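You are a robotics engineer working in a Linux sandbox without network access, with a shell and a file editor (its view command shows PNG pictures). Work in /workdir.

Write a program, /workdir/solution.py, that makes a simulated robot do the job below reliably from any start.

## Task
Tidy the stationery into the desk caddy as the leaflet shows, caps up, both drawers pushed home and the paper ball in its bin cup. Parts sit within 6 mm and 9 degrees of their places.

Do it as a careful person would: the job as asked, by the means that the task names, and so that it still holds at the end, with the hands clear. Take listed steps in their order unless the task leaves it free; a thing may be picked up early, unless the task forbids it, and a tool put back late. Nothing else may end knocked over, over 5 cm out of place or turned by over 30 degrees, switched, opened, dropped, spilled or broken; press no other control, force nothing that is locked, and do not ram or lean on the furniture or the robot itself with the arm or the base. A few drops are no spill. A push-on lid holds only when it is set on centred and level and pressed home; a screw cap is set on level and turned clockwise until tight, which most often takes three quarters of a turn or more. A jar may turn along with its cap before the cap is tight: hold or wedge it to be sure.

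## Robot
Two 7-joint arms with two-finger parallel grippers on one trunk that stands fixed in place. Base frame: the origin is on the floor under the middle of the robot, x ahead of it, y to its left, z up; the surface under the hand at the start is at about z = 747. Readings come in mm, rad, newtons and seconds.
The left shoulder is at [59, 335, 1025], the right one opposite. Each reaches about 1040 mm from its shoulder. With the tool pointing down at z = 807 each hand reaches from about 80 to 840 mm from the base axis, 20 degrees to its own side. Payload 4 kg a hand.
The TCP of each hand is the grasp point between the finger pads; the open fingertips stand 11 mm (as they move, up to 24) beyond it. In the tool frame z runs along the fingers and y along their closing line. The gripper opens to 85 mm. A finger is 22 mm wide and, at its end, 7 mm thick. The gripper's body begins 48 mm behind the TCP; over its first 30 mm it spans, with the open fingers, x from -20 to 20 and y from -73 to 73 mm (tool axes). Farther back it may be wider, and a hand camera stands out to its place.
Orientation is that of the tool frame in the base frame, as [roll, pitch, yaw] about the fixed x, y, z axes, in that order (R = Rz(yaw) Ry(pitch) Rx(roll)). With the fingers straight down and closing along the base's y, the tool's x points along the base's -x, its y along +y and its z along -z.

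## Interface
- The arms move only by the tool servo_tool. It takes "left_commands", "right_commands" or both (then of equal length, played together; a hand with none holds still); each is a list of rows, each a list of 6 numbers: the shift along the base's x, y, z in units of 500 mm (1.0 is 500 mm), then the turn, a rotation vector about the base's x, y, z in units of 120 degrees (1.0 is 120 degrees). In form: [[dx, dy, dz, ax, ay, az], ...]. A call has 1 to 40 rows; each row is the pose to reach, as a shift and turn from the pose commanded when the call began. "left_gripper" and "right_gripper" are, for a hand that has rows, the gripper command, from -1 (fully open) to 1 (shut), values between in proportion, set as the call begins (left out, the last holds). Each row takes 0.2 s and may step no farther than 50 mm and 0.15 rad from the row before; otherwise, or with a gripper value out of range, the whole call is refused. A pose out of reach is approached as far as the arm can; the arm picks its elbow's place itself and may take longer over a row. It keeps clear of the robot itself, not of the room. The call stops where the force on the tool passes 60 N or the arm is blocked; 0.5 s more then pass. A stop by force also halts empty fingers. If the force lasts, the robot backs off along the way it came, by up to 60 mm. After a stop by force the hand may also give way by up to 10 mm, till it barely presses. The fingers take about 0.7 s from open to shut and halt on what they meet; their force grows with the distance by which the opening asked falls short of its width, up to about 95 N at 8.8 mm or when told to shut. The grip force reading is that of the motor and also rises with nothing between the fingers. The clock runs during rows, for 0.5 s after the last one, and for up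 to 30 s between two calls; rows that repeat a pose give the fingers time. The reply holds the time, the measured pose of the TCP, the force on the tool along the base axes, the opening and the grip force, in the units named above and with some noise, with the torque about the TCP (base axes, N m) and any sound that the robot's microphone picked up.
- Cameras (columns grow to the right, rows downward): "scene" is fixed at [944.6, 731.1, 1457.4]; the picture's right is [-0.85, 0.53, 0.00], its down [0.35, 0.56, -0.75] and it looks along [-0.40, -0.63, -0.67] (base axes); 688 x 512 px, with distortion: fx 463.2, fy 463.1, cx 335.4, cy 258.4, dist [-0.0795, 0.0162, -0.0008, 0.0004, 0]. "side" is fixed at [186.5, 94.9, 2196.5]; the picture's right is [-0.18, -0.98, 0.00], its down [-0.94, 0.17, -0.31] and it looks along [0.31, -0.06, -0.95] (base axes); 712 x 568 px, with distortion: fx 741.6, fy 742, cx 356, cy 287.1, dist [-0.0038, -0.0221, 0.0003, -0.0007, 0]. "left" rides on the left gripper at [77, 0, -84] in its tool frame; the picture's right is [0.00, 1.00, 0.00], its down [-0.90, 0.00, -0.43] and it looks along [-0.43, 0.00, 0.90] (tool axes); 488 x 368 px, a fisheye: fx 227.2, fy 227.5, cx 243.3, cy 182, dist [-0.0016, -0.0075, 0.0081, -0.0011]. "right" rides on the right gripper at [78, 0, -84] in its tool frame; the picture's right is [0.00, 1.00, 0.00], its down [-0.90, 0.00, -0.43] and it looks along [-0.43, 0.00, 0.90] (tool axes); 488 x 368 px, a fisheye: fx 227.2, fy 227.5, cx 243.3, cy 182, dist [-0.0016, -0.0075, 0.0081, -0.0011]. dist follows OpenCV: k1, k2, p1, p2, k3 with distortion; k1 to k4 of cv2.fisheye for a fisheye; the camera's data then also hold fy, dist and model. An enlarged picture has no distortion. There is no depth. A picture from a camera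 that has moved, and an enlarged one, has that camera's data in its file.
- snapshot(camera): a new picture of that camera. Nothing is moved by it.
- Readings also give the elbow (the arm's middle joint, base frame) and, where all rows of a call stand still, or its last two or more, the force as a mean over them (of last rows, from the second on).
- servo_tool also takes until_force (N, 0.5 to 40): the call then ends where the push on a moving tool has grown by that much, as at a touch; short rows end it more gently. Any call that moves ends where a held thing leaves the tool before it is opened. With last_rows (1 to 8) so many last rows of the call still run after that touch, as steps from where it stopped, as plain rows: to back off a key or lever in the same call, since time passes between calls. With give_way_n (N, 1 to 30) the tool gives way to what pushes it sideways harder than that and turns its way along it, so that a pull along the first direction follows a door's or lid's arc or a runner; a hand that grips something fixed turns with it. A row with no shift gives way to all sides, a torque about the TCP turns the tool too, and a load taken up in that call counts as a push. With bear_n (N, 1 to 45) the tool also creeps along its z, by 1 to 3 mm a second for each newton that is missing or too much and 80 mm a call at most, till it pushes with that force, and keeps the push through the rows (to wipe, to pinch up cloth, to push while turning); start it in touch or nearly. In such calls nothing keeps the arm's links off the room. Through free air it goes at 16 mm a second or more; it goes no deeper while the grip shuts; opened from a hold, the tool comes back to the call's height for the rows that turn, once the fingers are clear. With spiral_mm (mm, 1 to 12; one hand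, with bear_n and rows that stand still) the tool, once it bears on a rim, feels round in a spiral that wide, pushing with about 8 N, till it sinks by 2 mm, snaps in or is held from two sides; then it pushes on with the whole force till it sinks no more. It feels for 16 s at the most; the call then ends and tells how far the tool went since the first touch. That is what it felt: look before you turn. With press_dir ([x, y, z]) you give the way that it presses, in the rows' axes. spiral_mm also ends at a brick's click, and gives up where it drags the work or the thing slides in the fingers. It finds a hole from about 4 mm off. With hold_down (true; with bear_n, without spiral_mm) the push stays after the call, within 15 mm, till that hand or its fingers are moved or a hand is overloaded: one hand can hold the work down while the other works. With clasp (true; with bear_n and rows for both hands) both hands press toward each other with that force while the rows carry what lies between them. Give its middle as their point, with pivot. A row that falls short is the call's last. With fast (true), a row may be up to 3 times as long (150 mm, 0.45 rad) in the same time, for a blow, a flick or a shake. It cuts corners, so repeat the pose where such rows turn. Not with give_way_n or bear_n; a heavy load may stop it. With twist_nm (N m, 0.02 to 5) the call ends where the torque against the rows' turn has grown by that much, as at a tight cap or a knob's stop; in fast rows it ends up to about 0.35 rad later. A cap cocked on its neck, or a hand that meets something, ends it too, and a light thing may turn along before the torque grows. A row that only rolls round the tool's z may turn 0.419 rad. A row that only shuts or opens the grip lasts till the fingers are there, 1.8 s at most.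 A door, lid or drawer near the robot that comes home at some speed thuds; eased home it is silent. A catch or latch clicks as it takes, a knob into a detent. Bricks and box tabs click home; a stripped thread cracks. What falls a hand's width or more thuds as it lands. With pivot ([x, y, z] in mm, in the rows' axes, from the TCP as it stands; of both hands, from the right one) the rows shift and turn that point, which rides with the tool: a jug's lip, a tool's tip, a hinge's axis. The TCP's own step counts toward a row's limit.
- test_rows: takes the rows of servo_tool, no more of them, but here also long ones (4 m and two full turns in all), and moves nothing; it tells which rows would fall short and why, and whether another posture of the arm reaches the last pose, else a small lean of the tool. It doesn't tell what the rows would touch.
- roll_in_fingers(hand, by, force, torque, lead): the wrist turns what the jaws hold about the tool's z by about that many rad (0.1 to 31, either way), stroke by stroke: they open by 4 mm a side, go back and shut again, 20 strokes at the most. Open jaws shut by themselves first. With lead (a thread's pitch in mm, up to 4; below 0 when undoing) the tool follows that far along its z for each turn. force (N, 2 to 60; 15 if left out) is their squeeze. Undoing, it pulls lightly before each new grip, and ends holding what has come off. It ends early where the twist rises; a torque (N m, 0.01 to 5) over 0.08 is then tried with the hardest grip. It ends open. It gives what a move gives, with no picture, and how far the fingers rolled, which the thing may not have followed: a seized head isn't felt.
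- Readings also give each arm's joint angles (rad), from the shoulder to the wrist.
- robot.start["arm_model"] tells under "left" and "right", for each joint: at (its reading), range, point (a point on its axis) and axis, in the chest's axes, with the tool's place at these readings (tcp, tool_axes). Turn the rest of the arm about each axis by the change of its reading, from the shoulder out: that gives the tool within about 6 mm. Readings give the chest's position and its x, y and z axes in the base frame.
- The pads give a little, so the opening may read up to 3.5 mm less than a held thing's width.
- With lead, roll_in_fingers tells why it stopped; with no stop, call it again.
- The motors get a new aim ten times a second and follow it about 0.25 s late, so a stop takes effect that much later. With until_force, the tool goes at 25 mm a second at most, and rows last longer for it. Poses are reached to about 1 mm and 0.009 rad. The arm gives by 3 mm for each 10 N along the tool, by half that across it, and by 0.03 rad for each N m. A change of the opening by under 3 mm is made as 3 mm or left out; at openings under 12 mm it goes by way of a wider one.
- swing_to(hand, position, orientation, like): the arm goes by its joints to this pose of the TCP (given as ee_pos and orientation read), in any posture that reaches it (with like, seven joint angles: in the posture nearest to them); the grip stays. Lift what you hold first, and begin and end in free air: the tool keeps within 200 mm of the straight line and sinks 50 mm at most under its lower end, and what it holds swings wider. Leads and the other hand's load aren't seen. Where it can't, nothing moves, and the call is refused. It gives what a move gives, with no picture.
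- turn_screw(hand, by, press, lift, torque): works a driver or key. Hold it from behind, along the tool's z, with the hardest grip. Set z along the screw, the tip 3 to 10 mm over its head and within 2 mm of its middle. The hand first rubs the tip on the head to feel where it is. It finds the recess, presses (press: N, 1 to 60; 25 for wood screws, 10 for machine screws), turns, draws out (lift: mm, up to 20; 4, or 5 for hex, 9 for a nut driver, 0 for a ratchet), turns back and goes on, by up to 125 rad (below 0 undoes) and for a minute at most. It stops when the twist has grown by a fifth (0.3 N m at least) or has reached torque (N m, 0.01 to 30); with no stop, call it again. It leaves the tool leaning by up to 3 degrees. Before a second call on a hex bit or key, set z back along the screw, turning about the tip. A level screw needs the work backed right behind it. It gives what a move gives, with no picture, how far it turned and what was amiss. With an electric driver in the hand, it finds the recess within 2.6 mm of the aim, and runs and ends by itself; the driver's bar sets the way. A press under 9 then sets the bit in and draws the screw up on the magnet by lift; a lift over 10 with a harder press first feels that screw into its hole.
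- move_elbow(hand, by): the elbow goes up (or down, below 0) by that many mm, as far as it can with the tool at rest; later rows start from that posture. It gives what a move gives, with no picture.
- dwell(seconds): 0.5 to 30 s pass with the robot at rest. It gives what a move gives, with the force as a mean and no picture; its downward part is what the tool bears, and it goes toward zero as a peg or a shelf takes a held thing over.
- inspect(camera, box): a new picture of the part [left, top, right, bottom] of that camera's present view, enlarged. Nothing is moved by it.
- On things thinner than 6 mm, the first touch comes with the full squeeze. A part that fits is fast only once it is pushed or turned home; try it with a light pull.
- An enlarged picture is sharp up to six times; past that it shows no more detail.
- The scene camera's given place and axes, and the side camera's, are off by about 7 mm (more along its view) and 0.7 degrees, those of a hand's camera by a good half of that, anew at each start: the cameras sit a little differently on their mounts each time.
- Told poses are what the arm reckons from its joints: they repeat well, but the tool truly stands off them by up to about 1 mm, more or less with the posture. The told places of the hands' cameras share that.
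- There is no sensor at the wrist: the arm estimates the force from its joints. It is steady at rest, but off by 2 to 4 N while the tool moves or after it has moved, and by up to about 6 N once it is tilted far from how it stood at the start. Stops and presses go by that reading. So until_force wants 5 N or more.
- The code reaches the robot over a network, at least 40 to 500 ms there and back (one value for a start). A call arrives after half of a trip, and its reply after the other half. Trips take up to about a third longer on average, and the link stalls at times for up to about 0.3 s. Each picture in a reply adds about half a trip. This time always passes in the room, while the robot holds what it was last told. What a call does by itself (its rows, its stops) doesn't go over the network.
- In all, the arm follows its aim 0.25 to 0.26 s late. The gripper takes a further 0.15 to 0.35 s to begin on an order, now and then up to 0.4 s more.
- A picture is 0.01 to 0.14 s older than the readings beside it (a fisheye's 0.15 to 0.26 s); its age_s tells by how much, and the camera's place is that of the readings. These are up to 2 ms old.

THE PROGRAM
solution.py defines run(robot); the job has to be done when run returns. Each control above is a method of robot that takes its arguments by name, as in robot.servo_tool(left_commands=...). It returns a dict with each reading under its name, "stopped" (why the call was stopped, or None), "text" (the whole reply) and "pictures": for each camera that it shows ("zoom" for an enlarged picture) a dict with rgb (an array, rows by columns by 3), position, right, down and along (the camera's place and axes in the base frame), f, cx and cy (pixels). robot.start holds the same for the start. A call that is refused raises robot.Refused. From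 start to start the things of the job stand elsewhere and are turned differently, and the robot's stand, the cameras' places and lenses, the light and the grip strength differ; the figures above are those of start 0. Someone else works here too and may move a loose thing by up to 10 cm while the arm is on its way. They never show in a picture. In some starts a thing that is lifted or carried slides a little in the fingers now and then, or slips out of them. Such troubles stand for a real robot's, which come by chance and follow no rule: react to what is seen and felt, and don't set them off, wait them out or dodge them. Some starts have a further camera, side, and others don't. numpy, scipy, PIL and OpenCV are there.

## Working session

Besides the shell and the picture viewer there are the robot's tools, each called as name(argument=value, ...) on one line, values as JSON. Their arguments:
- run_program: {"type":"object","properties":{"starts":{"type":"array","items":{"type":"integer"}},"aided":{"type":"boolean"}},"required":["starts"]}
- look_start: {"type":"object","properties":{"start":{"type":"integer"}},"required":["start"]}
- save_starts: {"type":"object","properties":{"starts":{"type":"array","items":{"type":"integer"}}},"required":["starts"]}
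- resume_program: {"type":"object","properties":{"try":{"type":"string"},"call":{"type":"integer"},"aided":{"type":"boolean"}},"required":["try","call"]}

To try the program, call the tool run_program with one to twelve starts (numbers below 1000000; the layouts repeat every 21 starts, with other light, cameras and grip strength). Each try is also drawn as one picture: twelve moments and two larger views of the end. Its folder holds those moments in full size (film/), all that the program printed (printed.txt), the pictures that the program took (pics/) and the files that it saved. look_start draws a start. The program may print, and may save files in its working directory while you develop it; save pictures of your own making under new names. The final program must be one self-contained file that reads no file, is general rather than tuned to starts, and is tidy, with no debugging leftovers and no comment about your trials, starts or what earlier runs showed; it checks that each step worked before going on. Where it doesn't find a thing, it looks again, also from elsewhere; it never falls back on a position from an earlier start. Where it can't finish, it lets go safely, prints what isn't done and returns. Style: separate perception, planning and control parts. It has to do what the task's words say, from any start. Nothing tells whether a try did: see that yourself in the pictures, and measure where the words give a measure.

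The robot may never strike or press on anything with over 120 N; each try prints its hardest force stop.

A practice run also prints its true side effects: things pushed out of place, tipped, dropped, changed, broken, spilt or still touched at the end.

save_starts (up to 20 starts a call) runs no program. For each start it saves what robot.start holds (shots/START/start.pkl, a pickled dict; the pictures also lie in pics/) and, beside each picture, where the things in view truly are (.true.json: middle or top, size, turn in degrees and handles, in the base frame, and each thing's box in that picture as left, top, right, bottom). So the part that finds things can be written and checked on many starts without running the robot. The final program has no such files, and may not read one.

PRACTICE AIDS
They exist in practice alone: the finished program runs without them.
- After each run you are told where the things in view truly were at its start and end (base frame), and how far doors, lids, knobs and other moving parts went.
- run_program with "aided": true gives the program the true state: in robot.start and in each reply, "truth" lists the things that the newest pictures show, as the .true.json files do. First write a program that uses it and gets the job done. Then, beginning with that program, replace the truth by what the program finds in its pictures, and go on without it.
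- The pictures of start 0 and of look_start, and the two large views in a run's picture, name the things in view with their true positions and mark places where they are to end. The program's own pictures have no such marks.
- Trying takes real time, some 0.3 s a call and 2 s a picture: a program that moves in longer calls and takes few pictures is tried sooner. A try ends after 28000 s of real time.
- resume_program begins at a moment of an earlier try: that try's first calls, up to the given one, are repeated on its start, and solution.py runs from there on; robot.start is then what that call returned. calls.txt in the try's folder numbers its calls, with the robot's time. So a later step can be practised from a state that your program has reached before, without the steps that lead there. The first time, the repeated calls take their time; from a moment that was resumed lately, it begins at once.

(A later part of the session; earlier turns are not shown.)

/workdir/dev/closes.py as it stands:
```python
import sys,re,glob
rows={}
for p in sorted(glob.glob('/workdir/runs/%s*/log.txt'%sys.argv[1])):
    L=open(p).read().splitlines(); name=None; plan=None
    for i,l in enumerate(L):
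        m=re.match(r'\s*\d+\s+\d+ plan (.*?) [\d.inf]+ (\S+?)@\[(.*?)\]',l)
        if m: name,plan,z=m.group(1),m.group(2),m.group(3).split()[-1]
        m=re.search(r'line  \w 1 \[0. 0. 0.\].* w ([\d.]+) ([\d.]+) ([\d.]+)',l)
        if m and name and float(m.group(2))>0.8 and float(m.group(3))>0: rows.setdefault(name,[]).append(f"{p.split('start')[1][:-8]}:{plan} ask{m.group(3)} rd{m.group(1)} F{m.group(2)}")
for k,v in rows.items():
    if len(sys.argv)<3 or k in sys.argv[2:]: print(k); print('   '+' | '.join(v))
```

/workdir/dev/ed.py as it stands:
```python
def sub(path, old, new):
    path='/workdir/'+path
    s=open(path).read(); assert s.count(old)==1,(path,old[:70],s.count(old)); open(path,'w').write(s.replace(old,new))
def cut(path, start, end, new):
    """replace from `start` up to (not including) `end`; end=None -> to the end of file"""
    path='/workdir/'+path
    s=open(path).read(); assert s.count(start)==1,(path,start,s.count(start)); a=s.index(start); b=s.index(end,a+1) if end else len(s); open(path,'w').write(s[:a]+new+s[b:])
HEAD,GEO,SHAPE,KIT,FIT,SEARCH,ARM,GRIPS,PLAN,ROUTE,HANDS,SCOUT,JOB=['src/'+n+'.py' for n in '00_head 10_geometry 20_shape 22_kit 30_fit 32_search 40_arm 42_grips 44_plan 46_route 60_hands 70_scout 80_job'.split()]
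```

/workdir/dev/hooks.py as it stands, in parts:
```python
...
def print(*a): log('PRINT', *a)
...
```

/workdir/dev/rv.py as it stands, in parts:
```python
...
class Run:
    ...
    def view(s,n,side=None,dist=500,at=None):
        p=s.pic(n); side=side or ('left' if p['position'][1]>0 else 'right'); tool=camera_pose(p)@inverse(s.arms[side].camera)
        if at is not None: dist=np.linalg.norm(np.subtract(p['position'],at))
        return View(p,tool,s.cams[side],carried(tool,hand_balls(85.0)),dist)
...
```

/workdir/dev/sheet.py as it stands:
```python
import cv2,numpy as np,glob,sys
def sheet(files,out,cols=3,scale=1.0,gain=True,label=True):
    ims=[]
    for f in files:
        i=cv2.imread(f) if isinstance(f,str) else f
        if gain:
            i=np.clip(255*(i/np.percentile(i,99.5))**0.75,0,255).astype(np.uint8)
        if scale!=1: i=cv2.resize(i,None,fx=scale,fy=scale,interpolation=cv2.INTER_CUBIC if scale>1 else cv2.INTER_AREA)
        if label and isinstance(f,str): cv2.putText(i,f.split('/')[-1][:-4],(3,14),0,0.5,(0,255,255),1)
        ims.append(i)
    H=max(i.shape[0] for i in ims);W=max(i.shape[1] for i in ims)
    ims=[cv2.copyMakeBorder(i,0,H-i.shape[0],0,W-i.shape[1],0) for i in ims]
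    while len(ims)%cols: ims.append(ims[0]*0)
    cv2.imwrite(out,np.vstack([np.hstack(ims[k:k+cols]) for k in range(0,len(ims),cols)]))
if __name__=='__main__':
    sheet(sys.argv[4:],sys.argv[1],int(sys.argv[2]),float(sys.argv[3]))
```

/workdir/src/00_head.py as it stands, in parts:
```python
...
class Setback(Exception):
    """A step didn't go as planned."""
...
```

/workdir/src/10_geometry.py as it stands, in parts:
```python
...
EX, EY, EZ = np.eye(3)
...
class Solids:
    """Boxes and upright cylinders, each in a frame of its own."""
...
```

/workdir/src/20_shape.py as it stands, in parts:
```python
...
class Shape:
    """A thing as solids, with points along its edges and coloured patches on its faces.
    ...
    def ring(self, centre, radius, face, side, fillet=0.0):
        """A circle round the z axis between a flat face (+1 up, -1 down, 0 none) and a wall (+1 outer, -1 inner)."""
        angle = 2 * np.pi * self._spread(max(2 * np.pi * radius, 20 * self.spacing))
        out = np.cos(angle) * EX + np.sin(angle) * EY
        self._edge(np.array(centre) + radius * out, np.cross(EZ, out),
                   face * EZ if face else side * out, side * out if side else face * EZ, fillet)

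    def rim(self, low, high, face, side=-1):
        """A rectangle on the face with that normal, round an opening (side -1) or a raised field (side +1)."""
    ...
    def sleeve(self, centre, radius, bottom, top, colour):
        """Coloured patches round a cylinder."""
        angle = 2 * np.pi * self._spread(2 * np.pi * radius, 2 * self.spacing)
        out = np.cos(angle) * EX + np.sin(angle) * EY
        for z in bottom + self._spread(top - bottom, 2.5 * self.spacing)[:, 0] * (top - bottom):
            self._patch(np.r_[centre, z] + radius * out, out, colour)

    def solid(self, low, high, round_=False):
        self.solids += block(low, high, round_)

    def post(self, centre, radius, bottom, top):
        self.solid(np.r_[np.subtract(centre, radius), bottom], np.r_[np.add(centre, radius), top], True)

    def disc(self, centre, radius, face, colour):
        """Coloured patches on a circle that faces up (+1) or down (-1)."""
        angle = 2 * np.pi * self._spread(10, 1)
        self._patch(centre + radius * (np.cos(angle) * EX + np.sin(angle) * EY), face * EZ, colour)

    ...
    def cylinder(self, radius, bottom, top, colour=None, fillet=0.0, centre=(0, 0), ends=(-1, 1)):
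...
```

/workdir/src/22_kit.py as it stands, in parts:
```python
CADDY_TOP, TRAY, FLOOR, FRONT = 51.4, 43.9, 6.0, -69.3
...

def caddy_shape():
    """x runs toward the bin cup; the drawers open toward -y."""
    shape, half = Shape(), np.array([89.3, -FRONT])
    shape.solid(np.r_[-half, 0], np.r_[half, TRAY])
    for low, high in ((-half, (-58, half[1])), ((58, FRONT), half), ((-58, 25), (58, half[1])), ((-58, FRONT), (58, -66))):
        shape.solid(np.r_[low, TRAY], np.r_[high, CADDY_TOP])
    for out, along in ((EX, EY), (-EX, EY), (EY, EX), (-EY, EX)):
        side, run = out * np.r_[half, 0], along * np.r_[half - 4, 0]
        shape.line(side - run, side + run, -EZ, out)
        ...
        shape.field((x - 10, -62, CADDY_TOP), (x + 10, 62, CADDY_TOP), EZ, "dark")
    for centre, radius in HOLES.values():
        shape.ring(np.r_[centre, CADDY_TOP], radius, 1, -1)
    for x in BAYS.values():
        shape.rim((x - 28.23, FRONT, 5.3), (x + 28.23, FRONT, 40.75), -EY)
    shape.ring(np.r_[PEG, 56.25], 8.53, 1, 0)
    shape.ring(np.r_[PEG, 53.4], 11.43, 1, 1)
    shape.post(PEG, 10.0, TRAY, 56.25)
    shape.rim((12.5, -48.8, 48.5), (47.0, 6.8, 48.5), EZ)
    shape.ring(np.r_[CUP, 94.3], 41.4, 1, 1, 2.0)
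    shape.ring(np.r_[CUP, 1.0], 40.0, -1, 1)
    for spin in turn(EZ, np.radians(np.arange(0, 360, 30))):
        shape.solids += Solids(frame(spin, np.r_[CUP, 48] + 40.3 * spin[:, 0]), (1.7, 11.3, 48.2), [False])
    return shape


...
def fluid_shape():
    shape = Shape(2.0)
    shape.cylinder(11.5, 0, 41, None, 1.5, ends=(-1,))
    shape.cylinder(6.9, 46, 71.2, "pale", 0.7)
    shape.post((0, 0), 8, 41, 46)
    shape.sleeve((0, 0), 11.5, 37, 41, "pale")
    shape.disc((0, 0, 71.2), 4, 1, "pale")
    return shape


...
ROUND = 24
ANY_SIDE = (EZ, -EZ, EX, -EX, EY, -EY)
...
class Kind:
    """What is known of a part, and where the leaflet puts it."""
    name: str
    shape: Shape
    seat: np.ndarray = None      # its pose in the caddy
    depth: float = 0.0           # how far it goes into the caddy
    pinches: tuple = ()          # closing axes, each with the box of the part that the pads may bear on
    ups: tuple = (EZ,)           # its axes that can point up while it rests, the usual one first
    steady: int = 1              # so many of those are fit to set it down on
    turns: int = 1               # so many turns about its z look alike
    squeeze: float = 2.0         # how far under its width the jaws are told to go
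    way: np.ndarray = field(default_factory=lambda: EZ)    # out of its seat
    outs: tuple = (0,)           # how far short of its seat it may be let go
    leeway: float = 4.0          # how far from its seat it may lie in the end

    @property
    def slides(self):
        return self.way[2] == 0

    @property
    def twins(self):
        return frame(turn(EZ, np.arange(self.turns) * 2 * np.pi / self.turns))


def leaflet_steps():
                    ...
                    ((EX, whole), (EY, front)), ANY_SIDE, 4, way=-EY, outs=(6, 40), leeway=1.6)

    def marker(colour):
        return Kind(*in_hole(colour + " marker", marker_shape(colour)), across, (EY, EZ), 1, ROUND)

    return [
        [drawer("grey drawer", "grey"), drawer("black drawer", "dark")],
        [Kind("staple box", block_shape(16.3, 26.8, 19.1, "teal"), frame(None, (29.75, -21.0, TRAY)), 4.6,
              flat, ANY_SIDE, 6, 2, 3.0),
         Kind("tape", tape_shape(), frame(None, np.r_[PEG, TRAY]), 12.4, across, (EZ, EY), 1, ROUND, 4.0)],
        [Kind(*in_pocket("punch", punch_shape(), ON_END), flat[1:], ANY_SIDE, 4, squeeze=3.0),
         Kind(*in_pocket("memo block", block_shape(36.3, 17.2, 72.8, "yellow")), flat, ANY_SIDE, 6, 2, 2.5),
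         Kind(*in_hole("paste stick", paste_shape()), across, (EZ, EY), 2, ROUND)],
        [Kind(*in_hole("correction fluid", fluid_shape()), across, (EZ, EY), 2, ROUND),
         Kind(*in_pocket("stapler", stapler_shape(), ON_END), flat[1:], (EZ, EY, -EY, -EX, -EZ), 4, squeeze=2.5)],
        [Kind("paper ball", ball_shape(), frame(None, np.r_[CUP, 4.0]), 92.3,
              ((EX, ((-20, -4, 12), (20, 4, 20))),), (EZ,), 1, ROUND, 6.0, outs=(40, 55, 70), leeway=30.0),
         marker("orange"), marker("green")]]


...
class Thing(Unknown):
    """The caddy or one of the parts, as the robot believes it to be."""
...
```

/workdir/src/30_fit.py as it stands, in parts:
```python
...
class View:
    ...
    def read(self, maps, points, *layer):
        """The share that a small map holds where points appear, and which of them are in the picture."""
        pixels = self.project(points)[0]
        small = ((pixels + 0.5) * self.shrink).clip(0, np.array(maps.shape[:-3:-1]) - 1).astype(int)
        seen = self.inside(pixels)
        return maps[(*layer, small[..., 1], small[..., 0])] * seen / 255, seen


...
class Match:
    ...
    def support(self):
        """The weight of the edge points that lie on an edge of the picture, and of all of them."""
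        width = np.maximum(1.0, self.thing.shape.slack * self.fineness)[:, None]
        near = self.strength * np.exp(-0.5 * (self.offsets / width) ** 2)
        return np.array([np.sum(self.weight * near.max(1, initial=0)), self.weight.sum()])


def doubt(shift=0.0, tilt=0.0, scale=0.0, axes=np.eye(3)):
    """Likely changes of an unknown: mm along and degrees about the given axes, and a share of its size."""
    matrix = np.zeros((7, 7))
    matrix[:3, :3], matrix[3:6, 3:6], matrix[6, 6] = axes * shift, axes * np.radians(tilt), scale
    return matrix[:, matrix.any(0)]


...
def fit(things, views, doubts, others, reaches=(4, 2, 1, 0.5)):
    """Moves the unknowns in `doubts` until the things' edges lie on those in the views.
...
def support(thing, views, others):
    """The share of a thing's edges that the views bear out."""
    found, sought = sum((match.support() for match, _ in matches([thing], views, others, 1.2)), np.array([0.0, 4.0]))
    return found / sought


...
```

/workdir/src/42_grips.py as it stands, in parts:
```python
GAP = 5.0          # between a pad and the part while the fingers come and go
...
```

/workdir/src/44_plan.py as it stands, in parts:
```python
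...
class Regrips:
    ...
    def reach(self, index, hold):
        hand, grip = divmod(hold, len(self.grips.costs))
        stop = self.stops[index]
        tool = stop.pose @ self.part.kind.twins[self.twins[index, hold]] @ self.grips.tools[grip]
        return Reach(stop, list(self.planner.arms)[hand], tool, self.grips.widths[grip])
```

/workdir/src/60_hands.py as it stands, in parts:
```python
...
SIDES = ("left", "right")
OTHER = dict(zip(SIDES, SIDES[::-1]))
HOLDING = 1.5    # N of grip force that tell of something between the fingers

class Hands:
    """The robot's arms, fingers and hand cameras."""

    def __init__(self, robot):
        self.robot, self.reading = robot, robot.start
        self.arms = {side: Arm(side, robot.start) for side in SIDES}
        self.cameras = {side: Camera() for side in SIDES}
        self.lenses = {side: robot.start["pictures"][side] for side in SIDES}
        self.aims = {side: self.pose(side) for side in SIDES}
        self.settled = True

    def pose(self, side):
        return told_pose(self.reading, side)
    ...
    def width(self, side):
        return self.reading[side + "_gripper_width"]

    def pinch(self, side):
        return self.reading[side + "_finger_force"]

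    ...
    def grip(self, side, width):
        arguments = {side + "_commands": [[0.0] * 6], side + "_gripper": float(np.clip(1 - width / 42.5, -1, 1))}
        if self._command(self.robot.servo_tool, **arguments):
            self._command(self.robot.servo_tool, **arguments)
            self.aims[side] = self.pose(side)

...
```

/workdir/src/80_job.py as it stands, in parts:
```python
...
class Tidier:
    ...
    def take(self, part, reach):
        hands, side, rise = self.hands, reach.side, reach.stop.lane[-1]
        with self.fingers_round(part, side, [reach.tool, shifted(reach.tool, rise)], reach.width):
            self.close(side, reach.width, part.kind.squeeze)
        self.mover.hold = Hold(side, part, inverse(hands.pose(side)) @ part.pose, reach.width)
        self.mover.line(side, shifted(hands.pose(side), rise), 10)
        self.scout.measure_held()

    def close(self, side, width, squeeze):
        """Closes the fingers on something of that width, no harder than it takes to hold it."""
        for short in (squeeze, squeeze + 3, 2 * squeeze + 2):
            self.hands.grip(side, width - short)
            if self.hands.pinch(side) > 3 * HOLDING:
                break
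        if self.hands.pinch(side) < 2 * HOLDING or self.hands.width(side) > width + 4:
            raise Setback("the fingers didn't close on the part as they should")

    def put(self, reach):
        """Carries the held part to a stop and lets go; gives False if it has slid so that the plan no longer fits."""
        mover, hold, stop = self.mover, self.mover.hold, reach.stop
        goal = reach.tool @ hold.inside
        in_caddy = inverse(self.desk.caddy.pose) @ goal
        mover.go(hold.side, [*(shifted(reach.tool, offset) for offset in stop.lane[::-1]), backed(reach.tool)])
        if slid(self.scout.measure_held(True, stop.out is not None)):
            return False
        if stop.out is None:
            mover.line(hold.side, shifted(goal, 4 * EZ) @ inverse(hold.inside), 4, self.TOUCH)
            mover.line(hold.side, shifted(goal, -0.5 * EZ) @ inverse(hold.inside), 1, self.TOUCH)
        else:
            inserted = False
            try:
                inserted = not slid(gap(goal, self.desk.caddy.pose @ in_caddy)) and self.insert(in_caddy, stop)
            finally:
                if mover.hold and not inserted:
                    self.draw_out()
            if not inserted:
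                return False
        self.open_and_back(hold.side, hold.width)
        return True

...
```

```bash
cd /workdir; ls dev; ls keep; cat dev/ed.py; cat dev/rv.py; cat dev/keep.sh
```

```text
base.py
build.py
cat.py
closes.py
ed.py
hooks.py
keep.sh
kit.py
lib.py
m_caddy.py
m_parts.py
m_rect.py
rect.py
rv.py
sheet.py
sv.py
t_col.py
t_leaf.py
t_plan.py
t_search.py
tr.py
x1.py
x_crack.py
x_crush.py
x_leaflet.py
x_survey.py
017_start63
017_start65
017_start66
017_start67
017_start69
017_start79
def sub(path, old, new):
    path='/workdir/'+path
    s=open(path).read(); assert s.count(old)==1,(path,old[:70],s.count(old)); open(path,'w').write(s.replace(old,new))
def cut(path, start, end, new):
    """replace from `start` up to (not including) `end`; end=None -> to the end of file"""
    path='/workdir/'+path
    s=open(path).read(); assert s.count(start)==1,(path,start,s.count(start)); a=s.index(start); b=s.index(end,a+1) if end else len(s); open(path,'w').write(s[:a]+new+s[b:])
HEAD,GEO,SHAPE,KIT,FIT,SEARCH,ARM,GRIPS,PLAN,ROUTE,HANDS,SCOUT,JOB=['src/'+n+'.py' for n in '00_head 10_geometry 20_shape 22_kit 30_fit 32_search 40_arm 42_grips 44_plan 46_route 60_hands 70_scout 80_job'.split()]
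"""views rebuilt from a run's pics"""
exec(open('/workdir/dev/sv.py').read())
import json,re,os
RUNS=sorted(d for d in glob.glob('/workdir/keep/0*') if glob.glob(d+'/state0[012]*'))
class Run:
    def __init__(s,d):
        s.d=d=glob.glob('/workdir/keep/'+os.path.basename(d)+'*')[0]; s.n=int(d.split('start')[1]); s.st=st=pickle.load(open(sorted(glob.glob(d+'/state*'))[0],'rb'))
        s.cams={h:Camera() for h in SIDES}
        for h,c in s.cams.items(): c.pose,c.white=st['cams'][h]
        s.nums=sorted(int(os.path.basename(f).split('_')[0]) for f in glob.glob(d+'/pics/*_zoom.png'))
        s.leaflet=Solids(*st['leaflet']); s.level=st['level']; s.scale=st['things'][0][1]
        s.arms={h:Arm(h,dict(st['start'],pictures=st['pictures'])) for h in SIDES}
        T=[]
        for f in glob.glob(f'/workdir/shots/{s.n%21}/pics/*.true.json'):
            j=json.load(open(f)); j=j if isinstance(j,list) else j['things']
            T+=[t for t in j if not any(u['name']==t['name'] and u['centre']==t['centre'] for u in T)]
        s.true,s.Z,s.s=true_things(T)
    def pic(s,n):
        p=json.load(open(f'{s.d}/pics/{n:03d}_zoom.json')); p['rgb']=cv2.imread(f'{s.d}/pics/{n:03d}_zoom.png')[:,:,::-1].copy(); return p
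    def view(s,n,side=None,dist=500,at=None):
        p=s.pic(n); side=side or ('left' if p['position'][1]>0 else 'right'); tool=camera_pose(p)@inverse(s.arms[side].camera)
        if at is not None: dist=np.linalg.norm(np.subtract(p['position'],at))
        return View(p,tool,s.cams[side],carried(tool,hand_balls(85.0)),dist)
    def tiles(s): return [s.view(n,SIDES[i>=6]) for i,n in enumerate(s.nums[:12])]
# keep.sh NNN : keep a run's pictures (they get pruned) and print the log digest
cd /workdir/runs; for d in $1_*; do [ -d ../keep/$d ] || cp -r $d ../keep/$d; echo "== $d"; grep -E 'SETBACK|REFUSED|JAM|NOT HOME|HAUL|END|blocker|search|Trace|Error|PRINT (Not|All|Giv)|SOUND' $d/log.txt | sed 's/ dyaw.*//' | cut -c1-150 | head -${2:-22}; done
```

```bash
cd /workdir && cat dev/hooks.py 2>/dev/null || ls src dev; python3 dev/closes.py 017 | head -120
```

```text
# ---- development hooks ----
import pickle, time, os, builtins, traceback
np.set_printoptions(precision=2, suppress=True, linewidth=200)
cv2.setNumThreads(1)
_D = dict(f=None, calls=0, truth={}, shown=0, t0=time.time(), job=None, sim=0)
def log(*a):
    a = [str(x).replace('np.float64', '').replace('array', '') for x in a]
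    if _D['f'] is None: _D['f'] = open('log.txt', 'w')
    builtins.print(f"{_D['calls']:4d} {_D['sim']:6.0f}", *a, file=_D['f'], flush=True)
def dev_reply(hands, control, args):
    _D['calls'] += 1; r = hands.reading; _D['sim'] = r['time_s']
    side = args.get('hand') or next((s for s in SIDES if s + '_commands' in args), None)
    if side is None: return
    if 'hand' in args:
        log('   swing', side[0], np.array(r[side + '_ee_pos']), 'qerr', round(np.abs(hands.joints(side) - args['like']).max(), 2), 'perr', round(np.linalg.norm(np.subtract(args['position'], r[side + '_ee_pos'])), 1), r[side + '_finger_force'], r['stopped'] or '')
    else:
        rows = args[side + '_commands']
        log('   line ', side[0], len(rows), np.array(rows[-1][:3]) * 500, np.array(r[side + '_ee_pos']), 'F', r[side + '_wrist_force'], 'w', r[side + '_gripper_width'], r[side + '_finger_force'],
            round(42.5 * (1 - args[side + '_gripper']), 1) if side + '_gripper' in args else '', r['stopped'] or '')
    for key in r:
        if 'sound' in key or 'heard' in key: log('   SOUND', key, r[key])
def print(*a): log('PRINT', *a)
_NAMES = {'desk caddy': 'caddy', 'pocket punch': 'punch', 'pocket stapler': 'stapler', 'sticky tape': 'tape', 'clip drawer': 'drawer', 'board marker': 'marker'}
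def dev_refused(hands, args, why):
    log('REFUSED', why, args.get('hand'), args.get('position'), np.array(args.get('like', [])), {s: hands.joints(s) for s in SIDES})
def dev_picture(reply):
    _D['calls'] += 1
    if reply.get('truth'): _D['now'] = reply['truth']
    for t in reply.get('truth') or []: _D['truth'].setdefault(_NAMES.get(t['name'], t['name']), []).append(t)
def dev_error(thing):
    name = thing.kind.name.split()[-1] if thing.kind.name.split()[-1] in ('drawer', 'marker') else thing.kind.name
    T = [t for t in _D.get('now', []) if _NAMES.get(t['name'], t['name']) == name] or _D['truth'].get(name, [])[-4:]
    if not T: return ''
    low, high = thing.shape.solids.bounds(); c = apply(thing.pose, [(low + high) / 2 * thing.scale])[0]
    t = min(T, key=lambda t: np.linalg.norm(c - t['centre']))
    yaw = np.degrees(np.arctan2(thing.pose[1, 0], thing.pose[0, 0]))
    return f"| err {c - t['centre']} dyaw {(yaw - t['yaw'] + 180) % 360 - 180:.0f} tilt {t['tilt']}" + (f" s {thing.scale:.4f}/{t['size'][0] / 263.5:.3f} foot {t['foot_top_z'][0]}" if name == 'caddy' else '')
def dev_note(tag, thing, *a):
    log(tag, thing.kind.name if thing else '', *a, dev_error(thing) if thing else '')
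def dev_plan(part, reaches, cost):
    log('plan', part.kind.name, round(cost, 1), ' > '.join(f"{r.side[0]}{np.degrees(np.arccos(-r.tool[2, 2])):.0f}/w{r.width:.0f}@{r.tool[:3, 3].round()}" + (f'out{r.stop.out}' if r.stop.out is not None else '') for r in reaches or []), f"rt {time.time() - _D['t0']:.0f}")
def dev_draw(view, things, others):
    im = view.image[:, :, ::-1].copy()
    im = (255 * (im / np.percentile(im, 99.5)).clip(0, 1) ** 0.7).astype(np.uint8)
    for t in things:
        m = Match(t, view, sum((u.solids(1.0) for u in things if u is not t), others), 3)
        if not len(m.points): continue
        near = (m.strength * np.exp(-0.5 * (m.offsets / np.maximum(1, t.shape.slack * m.fineness)[:, None]) ** 2)).max(1)
        for p, n in zip(m.pixels, near): cv2.circle(im, tuple(int(round(x * 16)) for x in p), 14, (0, 255, 0) if n > 0.4 else (0, 0, 255), -1, cv2.LINE_AA, 4)
    return cv2.resize(im, (488, 488))
def dev_show(tag, things, views, others):
    ims = [dev_draw(v, things, others) for v in views]
    while len(ims) > 4 and len(ims) % 4: ims.append(0 * ims[0])
    cv2.imwrite(f"v{_D['calls']:04d}_{tag}.jpg", np.vstack([np.hstack(ims[i:i + 4]) for i in range(0, len(ims), 4)]), [cv2.IMWRITE_JPEG_QUALITY, 88])
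def dev_skip(part): return part.kind.name not in CONFIG.get('only', [part.kind.name])
def dev_checkpoint(job, part):
    d = job.desk
    st = dict(things=[(t.pose, t.scale, t.known, t.stowed, t.oriented) for t in [d.caddy] + d.parts], level=d.level, ground=d.ground, calls=_D['calls'],
              leaflet=(d.leaflet.poses, d.leaflet.halves, d.leaflet.rounds), cams={s: (c.pose, c.white) for s, c in job.hands.cameras.items()},
              pictures={s: {k: (v if k != 'rgb' else v[:, :, :1] * 0) for k, v in job.hands.lenses[s].items()} for s in SIDES},
              start={k: v for k, v in _D['start'].items() if k not in ('pictures', 'text', 'truth')})
    pickle.dump(st, open(f"state{_D['calls']:04d}.pkl", 'wb')); log('CHECKPOINT', part.kind.name, f"rt {time.time() - _D['t0']:.0f} cpu {time.process_time():.0f}")
def dev_resume(job):
    st = _D.get('state')
    if not st: return False
    d = job.desk
    for t, v in zip([d.caddy] + d.parts, st['things']): t.pose, t.scale, t.known, t.stowed, t.oriented = v
    d.level, d.ground, d.leaflet = st['level'], st['ground'], Solids(*st['leaflet']); d.fence()
    for s, c in job.hands.cameras.items(): c.pose, c.white = st['cams'][s]
    job.hands.reading = _D['reading']; job.hands.aims = {s: job.hands.pose(s) for s in SIDES}; _D['calls'] = st['calls']
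    return True
_run = run
def run(robot):
    _D['start'] = robot.start
    if robot.start['time_s'] > 0 and CONFIG.get('state'):
        st = _D['state'] = pickle.load(open(CONFIG['state'], 'rb')); _D['reading'] = robot.start
        class Proxy:
            start = dict(st['start'], pictures=st['pictures'])
            def __getattr__(self, name): return getattr(_D['robot'], name)
        _D['robot'] = robot; _D['start'] = Proxy.start; robot = Proxy()
    try: CONFIG.get('main', _run)(robot)
    except Exception: log(traceback.format_exc()); builtins.print(traceback.format_exc()[-600:])
    log('END', __import__('resource').getrusage(0).ru_maxrss // 1000, 'MB', f"rt {time.time() - _D['t0']:.0f} cpu {time.process_time():.0f}")
grey drawer
   63:l0/w52 ask50.1 rd53.2 F4.9 | 65:r15/w55 ask52.8 rd56.1 F15.1 | 66:r15/w56 ask53.8 rd56.9 F18.1 | 67:r0/w53 ask51.1 rd54.4 F25.8 | 69:r30/w52 ask49.9 rd53.2 F31.3 | 79:l15/w53 ask51.3 rd54.9 F18.5
black drawer
   63:r15/w52 ask50.1 rd53.2 F5.0 | 63:r15/w52 ask50.1 rd53.2 F5.3 | 65:r15/w19 ask16.8 rd20.4 F26.0 | 66:r15/w56 ask53.8 rd56.9 F17.0 | 67:r0/w53 ask51.1 rd54.4 F26.4 | 69:r30/w52 ask49.9 rd53.7 F34.9 | 79:r0/w53 ask51.3 rd54.9 F17.6 | 79:l15/w18 ask16.3 rd20.1 F18.3
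staple box
   63:l30/w52 ask48.5 rd51.1 F3.9 | 63:l30/w52 ask45.5 rd49.6 F7.9 | 65:l45/w33 ask30.0 rd32.7 F19.2 | 66:l30/w55 ask52.2 rd55.1 F14.3 | 67:r45/w32 ask28.9 rd32.0 F24.9 | 69:l30/w31 ask28.2 rd31.2 F30.7 | 79:r30/w53 ask49.8 rd52.7 F8.6
tape
   63:l15/w46 ask42.0 rd46.4 F19.4 | 65:l60/w48 ask44.4 rd48.3 F27.6 | 66:l15/w49 ask45.3 rd49.3 F24.3 | 67:l60/w47 ask42.9 rd45.6 F24.5 | 69:r60/w46 ask41.8 rd46.0 F40.0 | 79:l60/w47 ask43.1 rd46.8 F17.6
punch
   63:r45/w53 ask50.4 rd54.0 F5.3 | 63:l30/w53 ask50.4 rd53.6 F20.6 | 65:l15/w56 ask53.2 rd56.4 F26.1 | 65:l30/w56 ask53.2 rd56.4 F25.6 | 65:l30/w56 ask53.2 rd56.4 F25.4 | 65:r30/w56 ask53.2 rd56.7 F26.9 | 66:l45/w57 ask54.2 rd57.6 F15.9 | 66:l30/w57 ask54.2 rd57.2 F18.0 | 67:r0/w54 ask51.5 rd55.2 F34.7 | 67:r30/w54 ask51.5 rd55.2 F33.9 | 67:r30/w54 ask51.5 rd55.2 F34.9 | 69:l15/w53 ask50.2 rd53.9 F34.6 | 79:l45/w55 ask51.7 rd55.2 F18.0 | 79:r30/w34 ask31.4 rd34.4 F18.4
memo block
   63:l30/w33 ask30.6 rd33.2 F4.8 | 65:r45/w35 ask32.3 rd34.8 F25.6 | 66:r15/w35 ask32.9 rd35.6 F18.4 | 66:r45/w35 ask32.9 rd35.6 F18.0 | 67:r30/w34 ask31.2 rd34.0 F26.6 | 69:r30/w33 ask30.4 rd33.7 F34.7 | 79:r30/w34 ask31.4 rd34.4 F18.3
paste stick
   63:r30/w24 ask21.7 rd23.6 F3.9 | 63:r30/w24 ask18.7 rd23.6 F19.0 | 65:r30/w25 ask23.0 rd25.2 F14.2 | 66:r30/w25 ask23.4 rd25.2 F17.8 | 67:r0/w24 ask22.2 rd24.4 F22.6 | 69:r30/w24 ask21.6 rd24.0 F22.0 | 69:r30/w24 ask21.6 rd23.5 F23.8 | 79:r30/w24 ask22.3 rd24.8 F19.1
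correction fluid
   63:l0/w13 ask11.3 rd14.1 F5.6 | 65:l30/w23 ask21.2 rd23.1 F23.5 | 65:l30/w14 ask11.9 rd14.4 F16.3 | 66:r30/w14 ask12.1 rd14.8 F15.8 | 67:r15/w13 ask11.4 rd14.0 F15.6 | 69:r75/w13 ask11.2 rd14.1 F23.6 | 79:r60/w14 ask11.5 rd14.3 F18.4
stapler
   63:r45/w20 ask17.4 rd20.3 F5.1 | 63:l30/w20 ask17.4 rd20.3 F4.6 | 65:l15/w21 ask18.4 rd21.3 F18.2 | 65:r30/w21 ask18.4 rd21.6 F20.6 | 66:l15/w21 ask18.8 rd21.6 F18.2 | 66:l30/w21 ask18.8 rd21.6 F18.1 | 67:l0/w20 ask17.8 rd20.8 F25.8 | 67:r30/w20 ask17.8 rd20.8 F24.2 | 69:r45/w20 ask17.3 rd20.5 F32.4 | 79:l0/w20 ask17.9 rd20.8 F17.6 | 79:l45/w20 ask17.9 rd21.1 F17.6
paper ball
   63:r15/w32 ask25.7 rd28.3 F4.8 | 65:r15/w33 ask27.4 rd28.5 F3.2 | 65:r15/w33 ask24.4 rd26.1 F8.8 | 67:r15/w32 ask26.3 rd28.0 F16.4 | 69:r15/w32 ask25.5 rd26.8 F6.1 | 79:r0/w32 ask26.4 rd27.9 F8.2
orange marker
   63:r0/w16 ask14.1 rd16.3 F3.4 | 63:r0/w16 ask11.1 rd16.3 F18.9 | 65:r0/w17 ask14.9 rd17.1 F12.2 | 66:r0/w17 ask15.2 rd17.6 F17.2 | 67:r0/w16 ask14.4 rd16.8 F22.7 | 69:r45/w15 ask13.2 rd15.6 F14.6 | 79:r0/w16 ask14.5 rd16.7 F18.3
green marker
   63:r0/w15 ask13.2 rd15.2 F3.4 | 63:r0/w15 ask10.2 rd15.2 F20.7 | 65:r0/w16 ask14.0 rd15.9 F22.2 | 66:r0/w16 ask14.3 rd16.6 F16.2 | 67:r1/w16 ask13.5 rd15.6 F12.7 | 69:r45/w15 ask13.2 rd15.6 F17.5 | 79:r0/w16 ask13.6 rd15.5 F18.5
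```

```bash
cd /workdir && cp -r src src_ctx5 && cat > /tmp/e1.py <<'EOF'
exec(open('/workdir/dev/ed.py').read())
sub(KIT,'''    squeeze: float = 2.0         # how far under its width the jaws are told to go
''','''    squeezes: tuple = (2, 5, 9)  # how far under its width the jaws are told to go, in turn,
    firm: float = 7.0            # until they hold it with this force (N)
''')
sub(KIT,"flat, ANY_SIDE, 6, 2, 3.0),","flat, ANY_SIDE, 6, 2, squeezes=(2, 3.2), firm=3.5),")
sub(KIT,"(EZ, EY), 1, ROUND, 4.0)],","(EZ, EY), 1, ROUND)],")
sub(KIT,"flat[1:], ANY_SIDE, 4, squeeze=3.0),","flat[1:], ANY_SIDE, 4, squeezes=(3, 6, 9)),")
sub(KIT,"flat, ANY_SIDE, 6, 2, 2.5),","flat, ANY_SIDE, 6, 2),")
sub(KIT,"-EX, -EZ), 4, squeeze=2.5)],","-EX, -EZ), 4)],")
sub(KIT,'''((EX, ((-20, -4, 12), (20, 4, 20))),), (EZ,), 1, ROUND, 6.0, outs=(40, 55, 70), leeway=30.0),''',
'''((EX, ((-20, -4, 12), (20, 4, 20))),), (EZ,), 1, ROUND, (6, 9, 12), 5.0, outs=(40, 55, 70), leeway=30.0),''')
sub(KIT,'''    shape.rim((12.5, -48.8, 48.5), (47.0, 6.8, 48.5), EZ)
''','''    shape.rim((12.5, -48.8, 48.5), (47.0, 6.8, 48.5), EZ)
    for low, high in walls((10.5, -50.8), (49.0, 8.8), 2.0):
        shape.solid(np.r_[low, TRAY], np.r_[high, 48.5])
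''')
sub(KIT,'''def caddy_shape():''','''def walls(low, high, thickness):
    """The corners, in plan, of four walls just inside a rectangle."""
    (x0, y0), (x1, y1) = low, high
    return ((low, (x0 + thickness, y1)), ((x1 - thickness, y0), high),
            (low, (x1, y0 + thickness)), ((x0, y1 - thickness), high))


def caddy_shape():''')
sub(KIT,'''    shape.cylinder(6.9, 46, 71.2, "pale", 0.7)
''','''    shape.ring((0, 0, 38), 8.5, 1, 1, 3.0)
    shape.cylinder(6.9, 46, 71.2, "pale", 0.7)
''')
sub(HANDS,"HOLDING = 1.5 ","HOLDING = 1.1 ")
sub(JOB,"self.close(side, reach.width, part.kind.squeeze)","self.close(side, reach.width, part.kind)")
cut(JOB,"    def close(self, side","    def put(self, reach)",'''    def close(self, side, width, kind):
        """Closes the fingers on a part of that width, no harder than it takes to hold it."""
        for last, short in zip((-2 * GAP, *kind.squeezes), kind.squeezes):
            if short - last < self.hands.LEAST_CHANGE:
                self.hands.grip(side, width + self.hands.LEAST_CHANGE)
            self.hands.grip(side, width - short)
            if self.hands.pinch(side) > kind.firm:
                break
        if self.hands.pinch(side) < 2 * HOLDING or self.hands.width(side) > width + 4:
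            raise Setback(f"the fingers didn't close on the {kind.name} as they should")

''')
sub(HANDS,'''    """The robot's arms, fingers and hand cameras."""
''','''    """The robot's arms, fingers and hand cameras."""

    LEAST_CHANGE = 3.0    # mm; the jaws don't follow a smaller change of their opening
''')
EOF
python3 /tmp/e1.py; cat dev/sv.py; grep -n "glance correction" keep/017_*/log.txt | cut -c1-140
```

```text
exec(open('/workdir/dev/lib.py').read())
from sheet import sheet
SURVEYS=sorted(glob.glob('/workdir/runs/01[01]_start*/views.pkl'))
KINDS={k.name:k for st in leaflet_steps() for k in st}; KINDS['caddy']=Kind('caddy',caddy_shape())
def survey_truth(V):
    seen=[]
    for v in V:
        for t in v['truth'] or []:
            if not any(u['name']==t['name'] and u['centre']==t['centre'] for u in seen): seen.append(t)
    return seen
NAMES={'desk caddy':'caddy','pocket punch':'punch','pocket stapler':'stapler','sticky tape':'tape'}
def true_things(T):
    c=[t for t in T if t['name']=='desk caddy'][0]; s=c['size'][0]/263.5
    Z=np.mean([t['foot_top_z'][0] for t in T if t['name'] in('pocket punch','pocket stapler','memo block','staple box')]); out={}
    dr=sorted([t for t in T if t['name']=='clip drawer'],key=lambda t:t['centre'][1])
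    mk=sorted([t for t in T if t['name']=='board marker'],key=lambda t:t['yaw'])
    for t in T:
        if 'leaflet' in t['name'] or 'flap' in t['name']: continue
        n=NAMES.get(t['name'],t['name']); R=turn(EZ,np.radians(t['yaw'])); p=np.r_[t['centre'][:2],Z]
        if n=='clip drawer': n='black drawer' if t is dr[0] else 'grey drawer'
        if n=='caddy': p=p-R[:,0]*42*s+[0,0,t['centre'][2]-48.2*s-Z]
        if n=='board marker':
            n='green marker' if t is mk[0] else 'orange marker'; R=R@turn(EX,-np.pi/2); p=p+EZ*8.3*s-R[:,2]*63.4*s
        out[n]=Thing(KINDS[n],frame(R,p),s)
    return out,Z,s

def load(f):
    V=pickle.load(open(f,'rb')); T=survey_truth(V); th,Z,s=true_things(T)
    cams={h:Camera() for h in('left','right')}
    for v in V: v['v']=View(v['pic'],v['tool'][v['hand']],cams[v['hand']],NOBALLS,500)
    tiles=[v['v'] for v in V if v['tag']=='tile']
    for h,c in cams.items(): c.white=np.median(np.concatenate([v.image[::8,::8].reshape(-1,3) for v in tiles if v.camera is c]),0)
    L=[t for t in T if 'leaflet' in t['name']][0]
    return V,th,Z,s,cams,tiles,L
keep/017_start63/log.txt:114: 156    322 glance correction fluid 0.73 1.3 0.1 | err [ 1.23  0.18 -1.22] dyaw 164 tilt 0
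keep/017_start63/log.txt:169: 218    421 glance correction fluid 0.82 0.9 0.0 | err [ 1.23  0.18 -1.22] dyaw 164 tilt 0
keep/017_start63/log.txt:209: 265    510 glance correction fluid 0.68 2.0 0.1 | err [ 1.23  0.18 -1.22] dyaw 164 tilt 0
keep/017_start63/log.txt:280: 347    653 glance correction fluid 0.8 2.3 0.0 | err [ 1.23  0.18 -1.22] dyaw 164 tilt 0
keep/017_start63/log.txt:336: 408    760 glance correction fluid 0.73 1.9 0.0 | err [ 1.23  0.18 -1.22] dyaw 164 tilt 0
keep/017_start63/log.txt:376: 455    840 glance correction fluid 0.85 1.9 0.0 | err [ 1.23  0.18 -1.22] dyaw 164 tilt 0
keep/017_start63/log.txt:503: 604   1114 glance correction fluid 0.64 3.1 0.0 | err [ 1.23  0.18 -1.22] dyaw 164 tilt 0
keep/017_start63/log.txt:557: 667   1225 glance correction fluid 0.79 1.0 0.0 | err [ 0.84 -0.7  -0.15] dyaw 163 tilt 0
keep/017_start65/log.txt:118: 161    339 glance correction fluid 0.71 5.0 0.1 | err [-1.1  -2.91  1.94] dyaw -161 tilt 0
keep/017_start65/log.txt:128: 172    356 glance correction fluid 0.69 7.4 0.1 | err [-1.1  -2.91  1.94] dyaw -161 tilt 0
keep/017_start65/log.txt:144: 192    395 glance correction fluid 0.78 1.9 0.1 | err [ 0.16 -1.49 -0.5 ] dyaw -160 tilt 0
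keep/017_start65/log.txt:322: 401    762 glance correction fluid 0.75 0.5 0.1 | err [ 0.63 -0.15 -0.39] dyaw -159 tilt 0
keep/017_start65/log.txt:366: 453    849 glance correction fluid 0.77 1.4 0.0 | err [ 0.63 -0.15 -0.39] dyaw -159 tilt 0
keep/017_start65/log.txt:405: 500    936 glance correction fluid 0.81 0.8 0.1 | err [ 0.63 -0.15 -0.39] dyaw -159 tilt 0
keep/017_start65/log.txt:591: 716   1309 glance correction fluid 0.37 0.7 0.0 | err [-0.09  0.1  -0.22] dyaw -160 tilt 0
keep/017_start65/log.txt:602: 727   1326 glance correction fluid 0.45 1.4 0.0 | err [ 1.25 -0.06 -0.1 ] dyaw -160 tilt 0
keep/017_start66/log.txt:603: 743   1374 glance correction fluid 0.45 0.6 0.0 | err [ 1.5  -0.72 -0.64] dyaw 53 tilt 0
keep/017_start67/log.txt:433: 532    888 glance correction fluid 0.67 2.4 0.1 | err [-1.1   1.22  0.36] dyaw 18 tilt 0
keep/017_start67/log.txt:486: 598    989 glance correction fluid 0.75 1.3 0.0 | err [-1.1   1.22  0.36] dyaw 18 tilt 0
keep/017_start67/log.txt:538: 657   1072 glance correction fluid 0.51 0.4 0.0 | err [-0.75  0.82  0.2 ] dyaw 39 tilt 0
keep/017_start69/log.txt:298: 378    725 glance correction fluid 0.59 2.1 0.1 | err [ 0.78 -0.34 -0.35] dyaw -110 tilt 0
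keep/017_start69/log.txt:486: 599   1124 glance correction fluid 0.75 1.3 0.1 | err [ 0.78 -0.34 -0.35] dyaw -110 tilt 0
keep/017_start69/log.txt:545: 667   1258 glance correction fluid 0.72 1.1 0.1 | err [ 0.38 -0.18  1.15] dyaw -106 tilt 0
keep/017_start79/log.txt:105: 145    279 glance correction fluid 0.72 1.6 0.1 | err [-0.19 -0.92 -1.16] dyaw 93 tilt 0
keep/017_start79/log.txt:156: 208    394 glance correction fluid 0.39 2.6 0.0 | err [-1.59 -0.26 -1.02] dyaw 92 tilt 0
keep/017_start79/log.txt:167: 220    404 glance correction fluid 0.8 1.9 0.1 | err [-1.59 -0.26 -1.02] dyaw 92 tilt 0
keep/017_start79/log.txt:182: 238    438 glance correction fluid 0.37 1.0 0.0 | err [ 0.72  0.83 -0.93] dyaw 95 tilt 0
keep/017_start79/log.txt:190: 246    446 glance correction fluid 0.64 4.3 0.1 | err [ 0.72  0.83 -0.93] dyaw 95 tilt 0
keep/017_start79/log.txt:214: 280    500 glance correction fluid 0.37 1.3 0.0 | err [-0.03  0.26 -0.32] dyaw 95 tilt 0
keep/017_start79/log.txt:222: 288    508 glance correction fluid 0.78 2.5 0.0 | err [-0.03  0.26 -0.32] dyaw 95 tilt 0
keep/017_start79/log.txt:237: 307    539 glance correction fluid 0.39 1.6 0.0 | err [-0.04  0.63 -0.22] dyaw 92 tilt 0
keep/017_start79/log.txt:248: 319    549 glance correction fluid 0.82 1.2 0.0 | err [-0.04  0.63 -0.22] dyaw 92 tilt 0
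keep/017_start79/log.txt:263: 337    583 glance correction fluid 0.41 1.3 0.0 | err [ 0.71  1.09 -1.17] dyaw 77 tilt 0
keep/017_start79/log.txt:274: 349    593 glance correction fluid 0.8 1.0 0.0 | err [ 0.71  1.09 -1.17] dyaw 77 tilt 0
keep/017_start79/log.txt:289: 367    626 glance correction fluid 0.39 1.3 0.0 | err [ 0.87  1.11 -1.01] dyaw 81 tilt 0
keep/017_start79/log.txt:300: 379    637 glance correction fluid 0.78 0.9 0.1 | err [ 0.87  1.11 -1.01] dyaw 81 tilt 0
keep/017_start79/log.txt:315: 397    670 glance correction fluid 0.41 1.3 0.0 | err [ 0.84  1.08 -1.12] dyaw 84 tilt 0
keep/017_start79/log.txt:324: 406    682 glance correction fluid 0.77 2.2 0.1 | err [ 0.84  1.08 -1.12] dyaw 84 tilt 0
keep/017_start79/log.txt:357: 447    750 glance correction fluid 0.74 1.3 0.1 | err [ 0.84  1.08 -1.12] dyaw 84 tilt 0
keep/017_start79/log.txt:426: 529    890 glance correction fluid 0.74 1.3 0.1 | err [ 0.84  1.08 -1.12] dyaw 84 tilt 0
keep/017_start79/log.txt:510: 627   1035 glance correction fluid 0.69 0.9 0.1 | err [ 0.84  1.08 -1.12] dyaw 84 tilt 0
keep/017_start79/log.txt:580: 708   1166 glance correction fluid 0.8 2.9 0.0 | err [ 0.84  1.08 -1.12] dyaw 84 tilt 0
keep/017_start79/log.txt:679: 824   1361 glance correction fluid 0.73 2.3 0.1 | err [ 0.36  1.5  -1.72] dyaw 82 tilt 0
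```

```bash
cd /workdir && cat dev/lib.py && cat > /tmp/t1.py <<'EOF'
exec(open('/workdir/dev/rv.py').read())
def fl(z,r,f):
    shape = Shape(2.0)
    shape.cylinder(11.5, 0, 41, None, 1.5, ends=(-1,))
    if z: shape.ring((0,0,z-f),r-f,1,1,f)
    shape.cylinder(6.9, 46, 71.2, "pale", 0.7)
    shape.post((0, 0), 8, 41, 46)
    shape.sleeve((0, 0), 11.5, 37, 41, "pale")
    shape.disc((0, 0, 71.2), 4, 1, "pale")
    return shape
sets={'017_start79':[208,238,280,307,337,367,397,220,248,288,319,447,824],'017_start65':[716,727,500,161],'017_start66':[743],'017_start67':[657,598]}
for cfg in [(0,0,0),(41,11.5,3),(42.5,11.5,3),(44,11.5,4),(45,11.5,6),(41,11.5,1.5)]:
    out=[]
    for d,ns in sets.items():
        R=Run(d); t=R.true['correction fluid']
        for n in ns:
            best=0
            for side in SIDES:
                v=R.view(n,side,at=t.middle)
                k=Kind('f',fl(*cfg),turns=ROUND); g=Thing(k,t.pose,t.scale)
                fit([g],[v],{g:doubt((5,5,.7),(.2,.2,6))},Solids(),(3,1.5,.8)); best=max(best,support(g,[v],Solids()))
            out.append(best)
    print(cfg,np.round(out,2))
EOF
OMP_NUM_THREADS=1 python3 /tmp/t1.py
```

```text
import sys,glob,pickle,os,time
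sys.path.insert(0,'/workdir/dev')
_parts=sorted(glob.glob('/workdir/src/*.py'))
for _p in _parts: exec(compile(open(_p).read(),_p,'exec'))
np.set_printoptions(precision=2,suppress=True,linewidth=170)
def draw(view,things,others=Solids(),k=1,gain=True):
    im=view.image[:,:,::-1].copy()
    if gain: im=255*(im/np.percentile(im,99.5)).clip(0,1)**0.7
    im=cv2.resize(im.astype(np.uint8),None,fx=k,fy=k,interpolation=cv2.INTER_CUBIC)
    for t in things:
        m=Match(t,view,sum((u.solids(1.0) for u in things if u is not t),others),3)
        if not len(m.points): continue
        near=(m.strength*np.exp(-0.5*(m.offsets/np.maximum(1,.45*m.fineness)[:,None])**2)).max(1)
        for p,n in zip(m.pixels,near): cv2.circle(im,tuple(int(round(x*16)) for x in (p+.5)*k-.5),14,(0,255,0) if n>0.4 else (0,0,255),-1,cv2.LINE_AA,4)
    return im
def fitdims(build,x0,things,views,doubts,prior=2.0,rounds=(3,2,1.2,.8,.5,.5),free=None):
    """alternate pose fits and Gauss-Newton on the shape's dimensions (dict name->value)"""
    x=dict(x0); names=[n for n in x if free is None or n in free]
    cols={};count=len(names)
    for u,d in doubts.items(): cols[u]=slice(count,count+d.shape[1]); count+=d.shape[1]
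    change=np.zeros(count)
    for reach in rounds:
      for it in range(3):
        sh=build(x); alts=[build({**x,n:x[n]+1e-4}) for n in names]
        N=np.eye(count); b=-change.copy()
        for t in things:
          t.shape=sh
          for v in views:
            w=max(.7,.5*reach*v.focal/v.project(t.pose[:3,3])[1]); m=Match(t,v,Solids(),2.5*w)
            if len(m.points)<4: continue
            world,miss,wt=m.pull(w); g=m.gradient(world); rows=np.zeros((len(world),count))
            for u,blk in _effects(m,world):
                if u in doubts: rows[:,cols[u]]=blk@doubts[u]
            for i,a in enumerate(alts):
                if len(a.edges)!=len(sh.edges): continue
                t.shape=a; p=outline(t,v.pose[:3,3])[0][m.index]; t.shape=sh
                rows[:,i]=np.sum(g*((p-m.points)@t.pose[:3,:3].T*t.scale),1)/1e-4*prior
            wt=wt/(0.5+w**2+(0.4*m.fineness)**2); N+=rows.T@(rows*wt[:,None]); b+=rows.T@(wt*miss)
        st=np.linalg.solve(N,b); change+=st
        for i,n in enumerate(names): x[n]+=st[i]*prior
        for u,d in doubts.items():
            mv=d@st[cols[u]]; u.pose,u.scale=nudged(u.pose,mv[:6]),u.scale*(1+mv[6])
    for t in things: t.shape=build(x)
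    sd=np.sqrt(np.diag(np.linalg.inv(N)))[:len(names)]*prior
    print(' '.join(f'{n}={x[n]:.2f}'+(f'(±{e:.1f})' if e>0.15 else '') for n,e in zip(names,sd)))
    return x
class T0(Unknown):
    def __init__(s,shape,pose,scale): Unknown.__init__(s,pose,scale); s.shape=shape
    def solids(s,grow=0.): return s.shape.solids.placed(s.pose,s.scale,grow)
NOBALLS=np.zeros((0,4))Traceback (most recent call last):
  File "/tmp/t1.py", line 19, in <module>
    v=R.view(n,side,at=t.middle)
  File "<string>", line 21, in view
  File "<string>", line 19, in pic
FileNotFoundError: [Errno 2] No such file or directory: '/workdir/keep/017_start79/pics/208_zoom.json'
```

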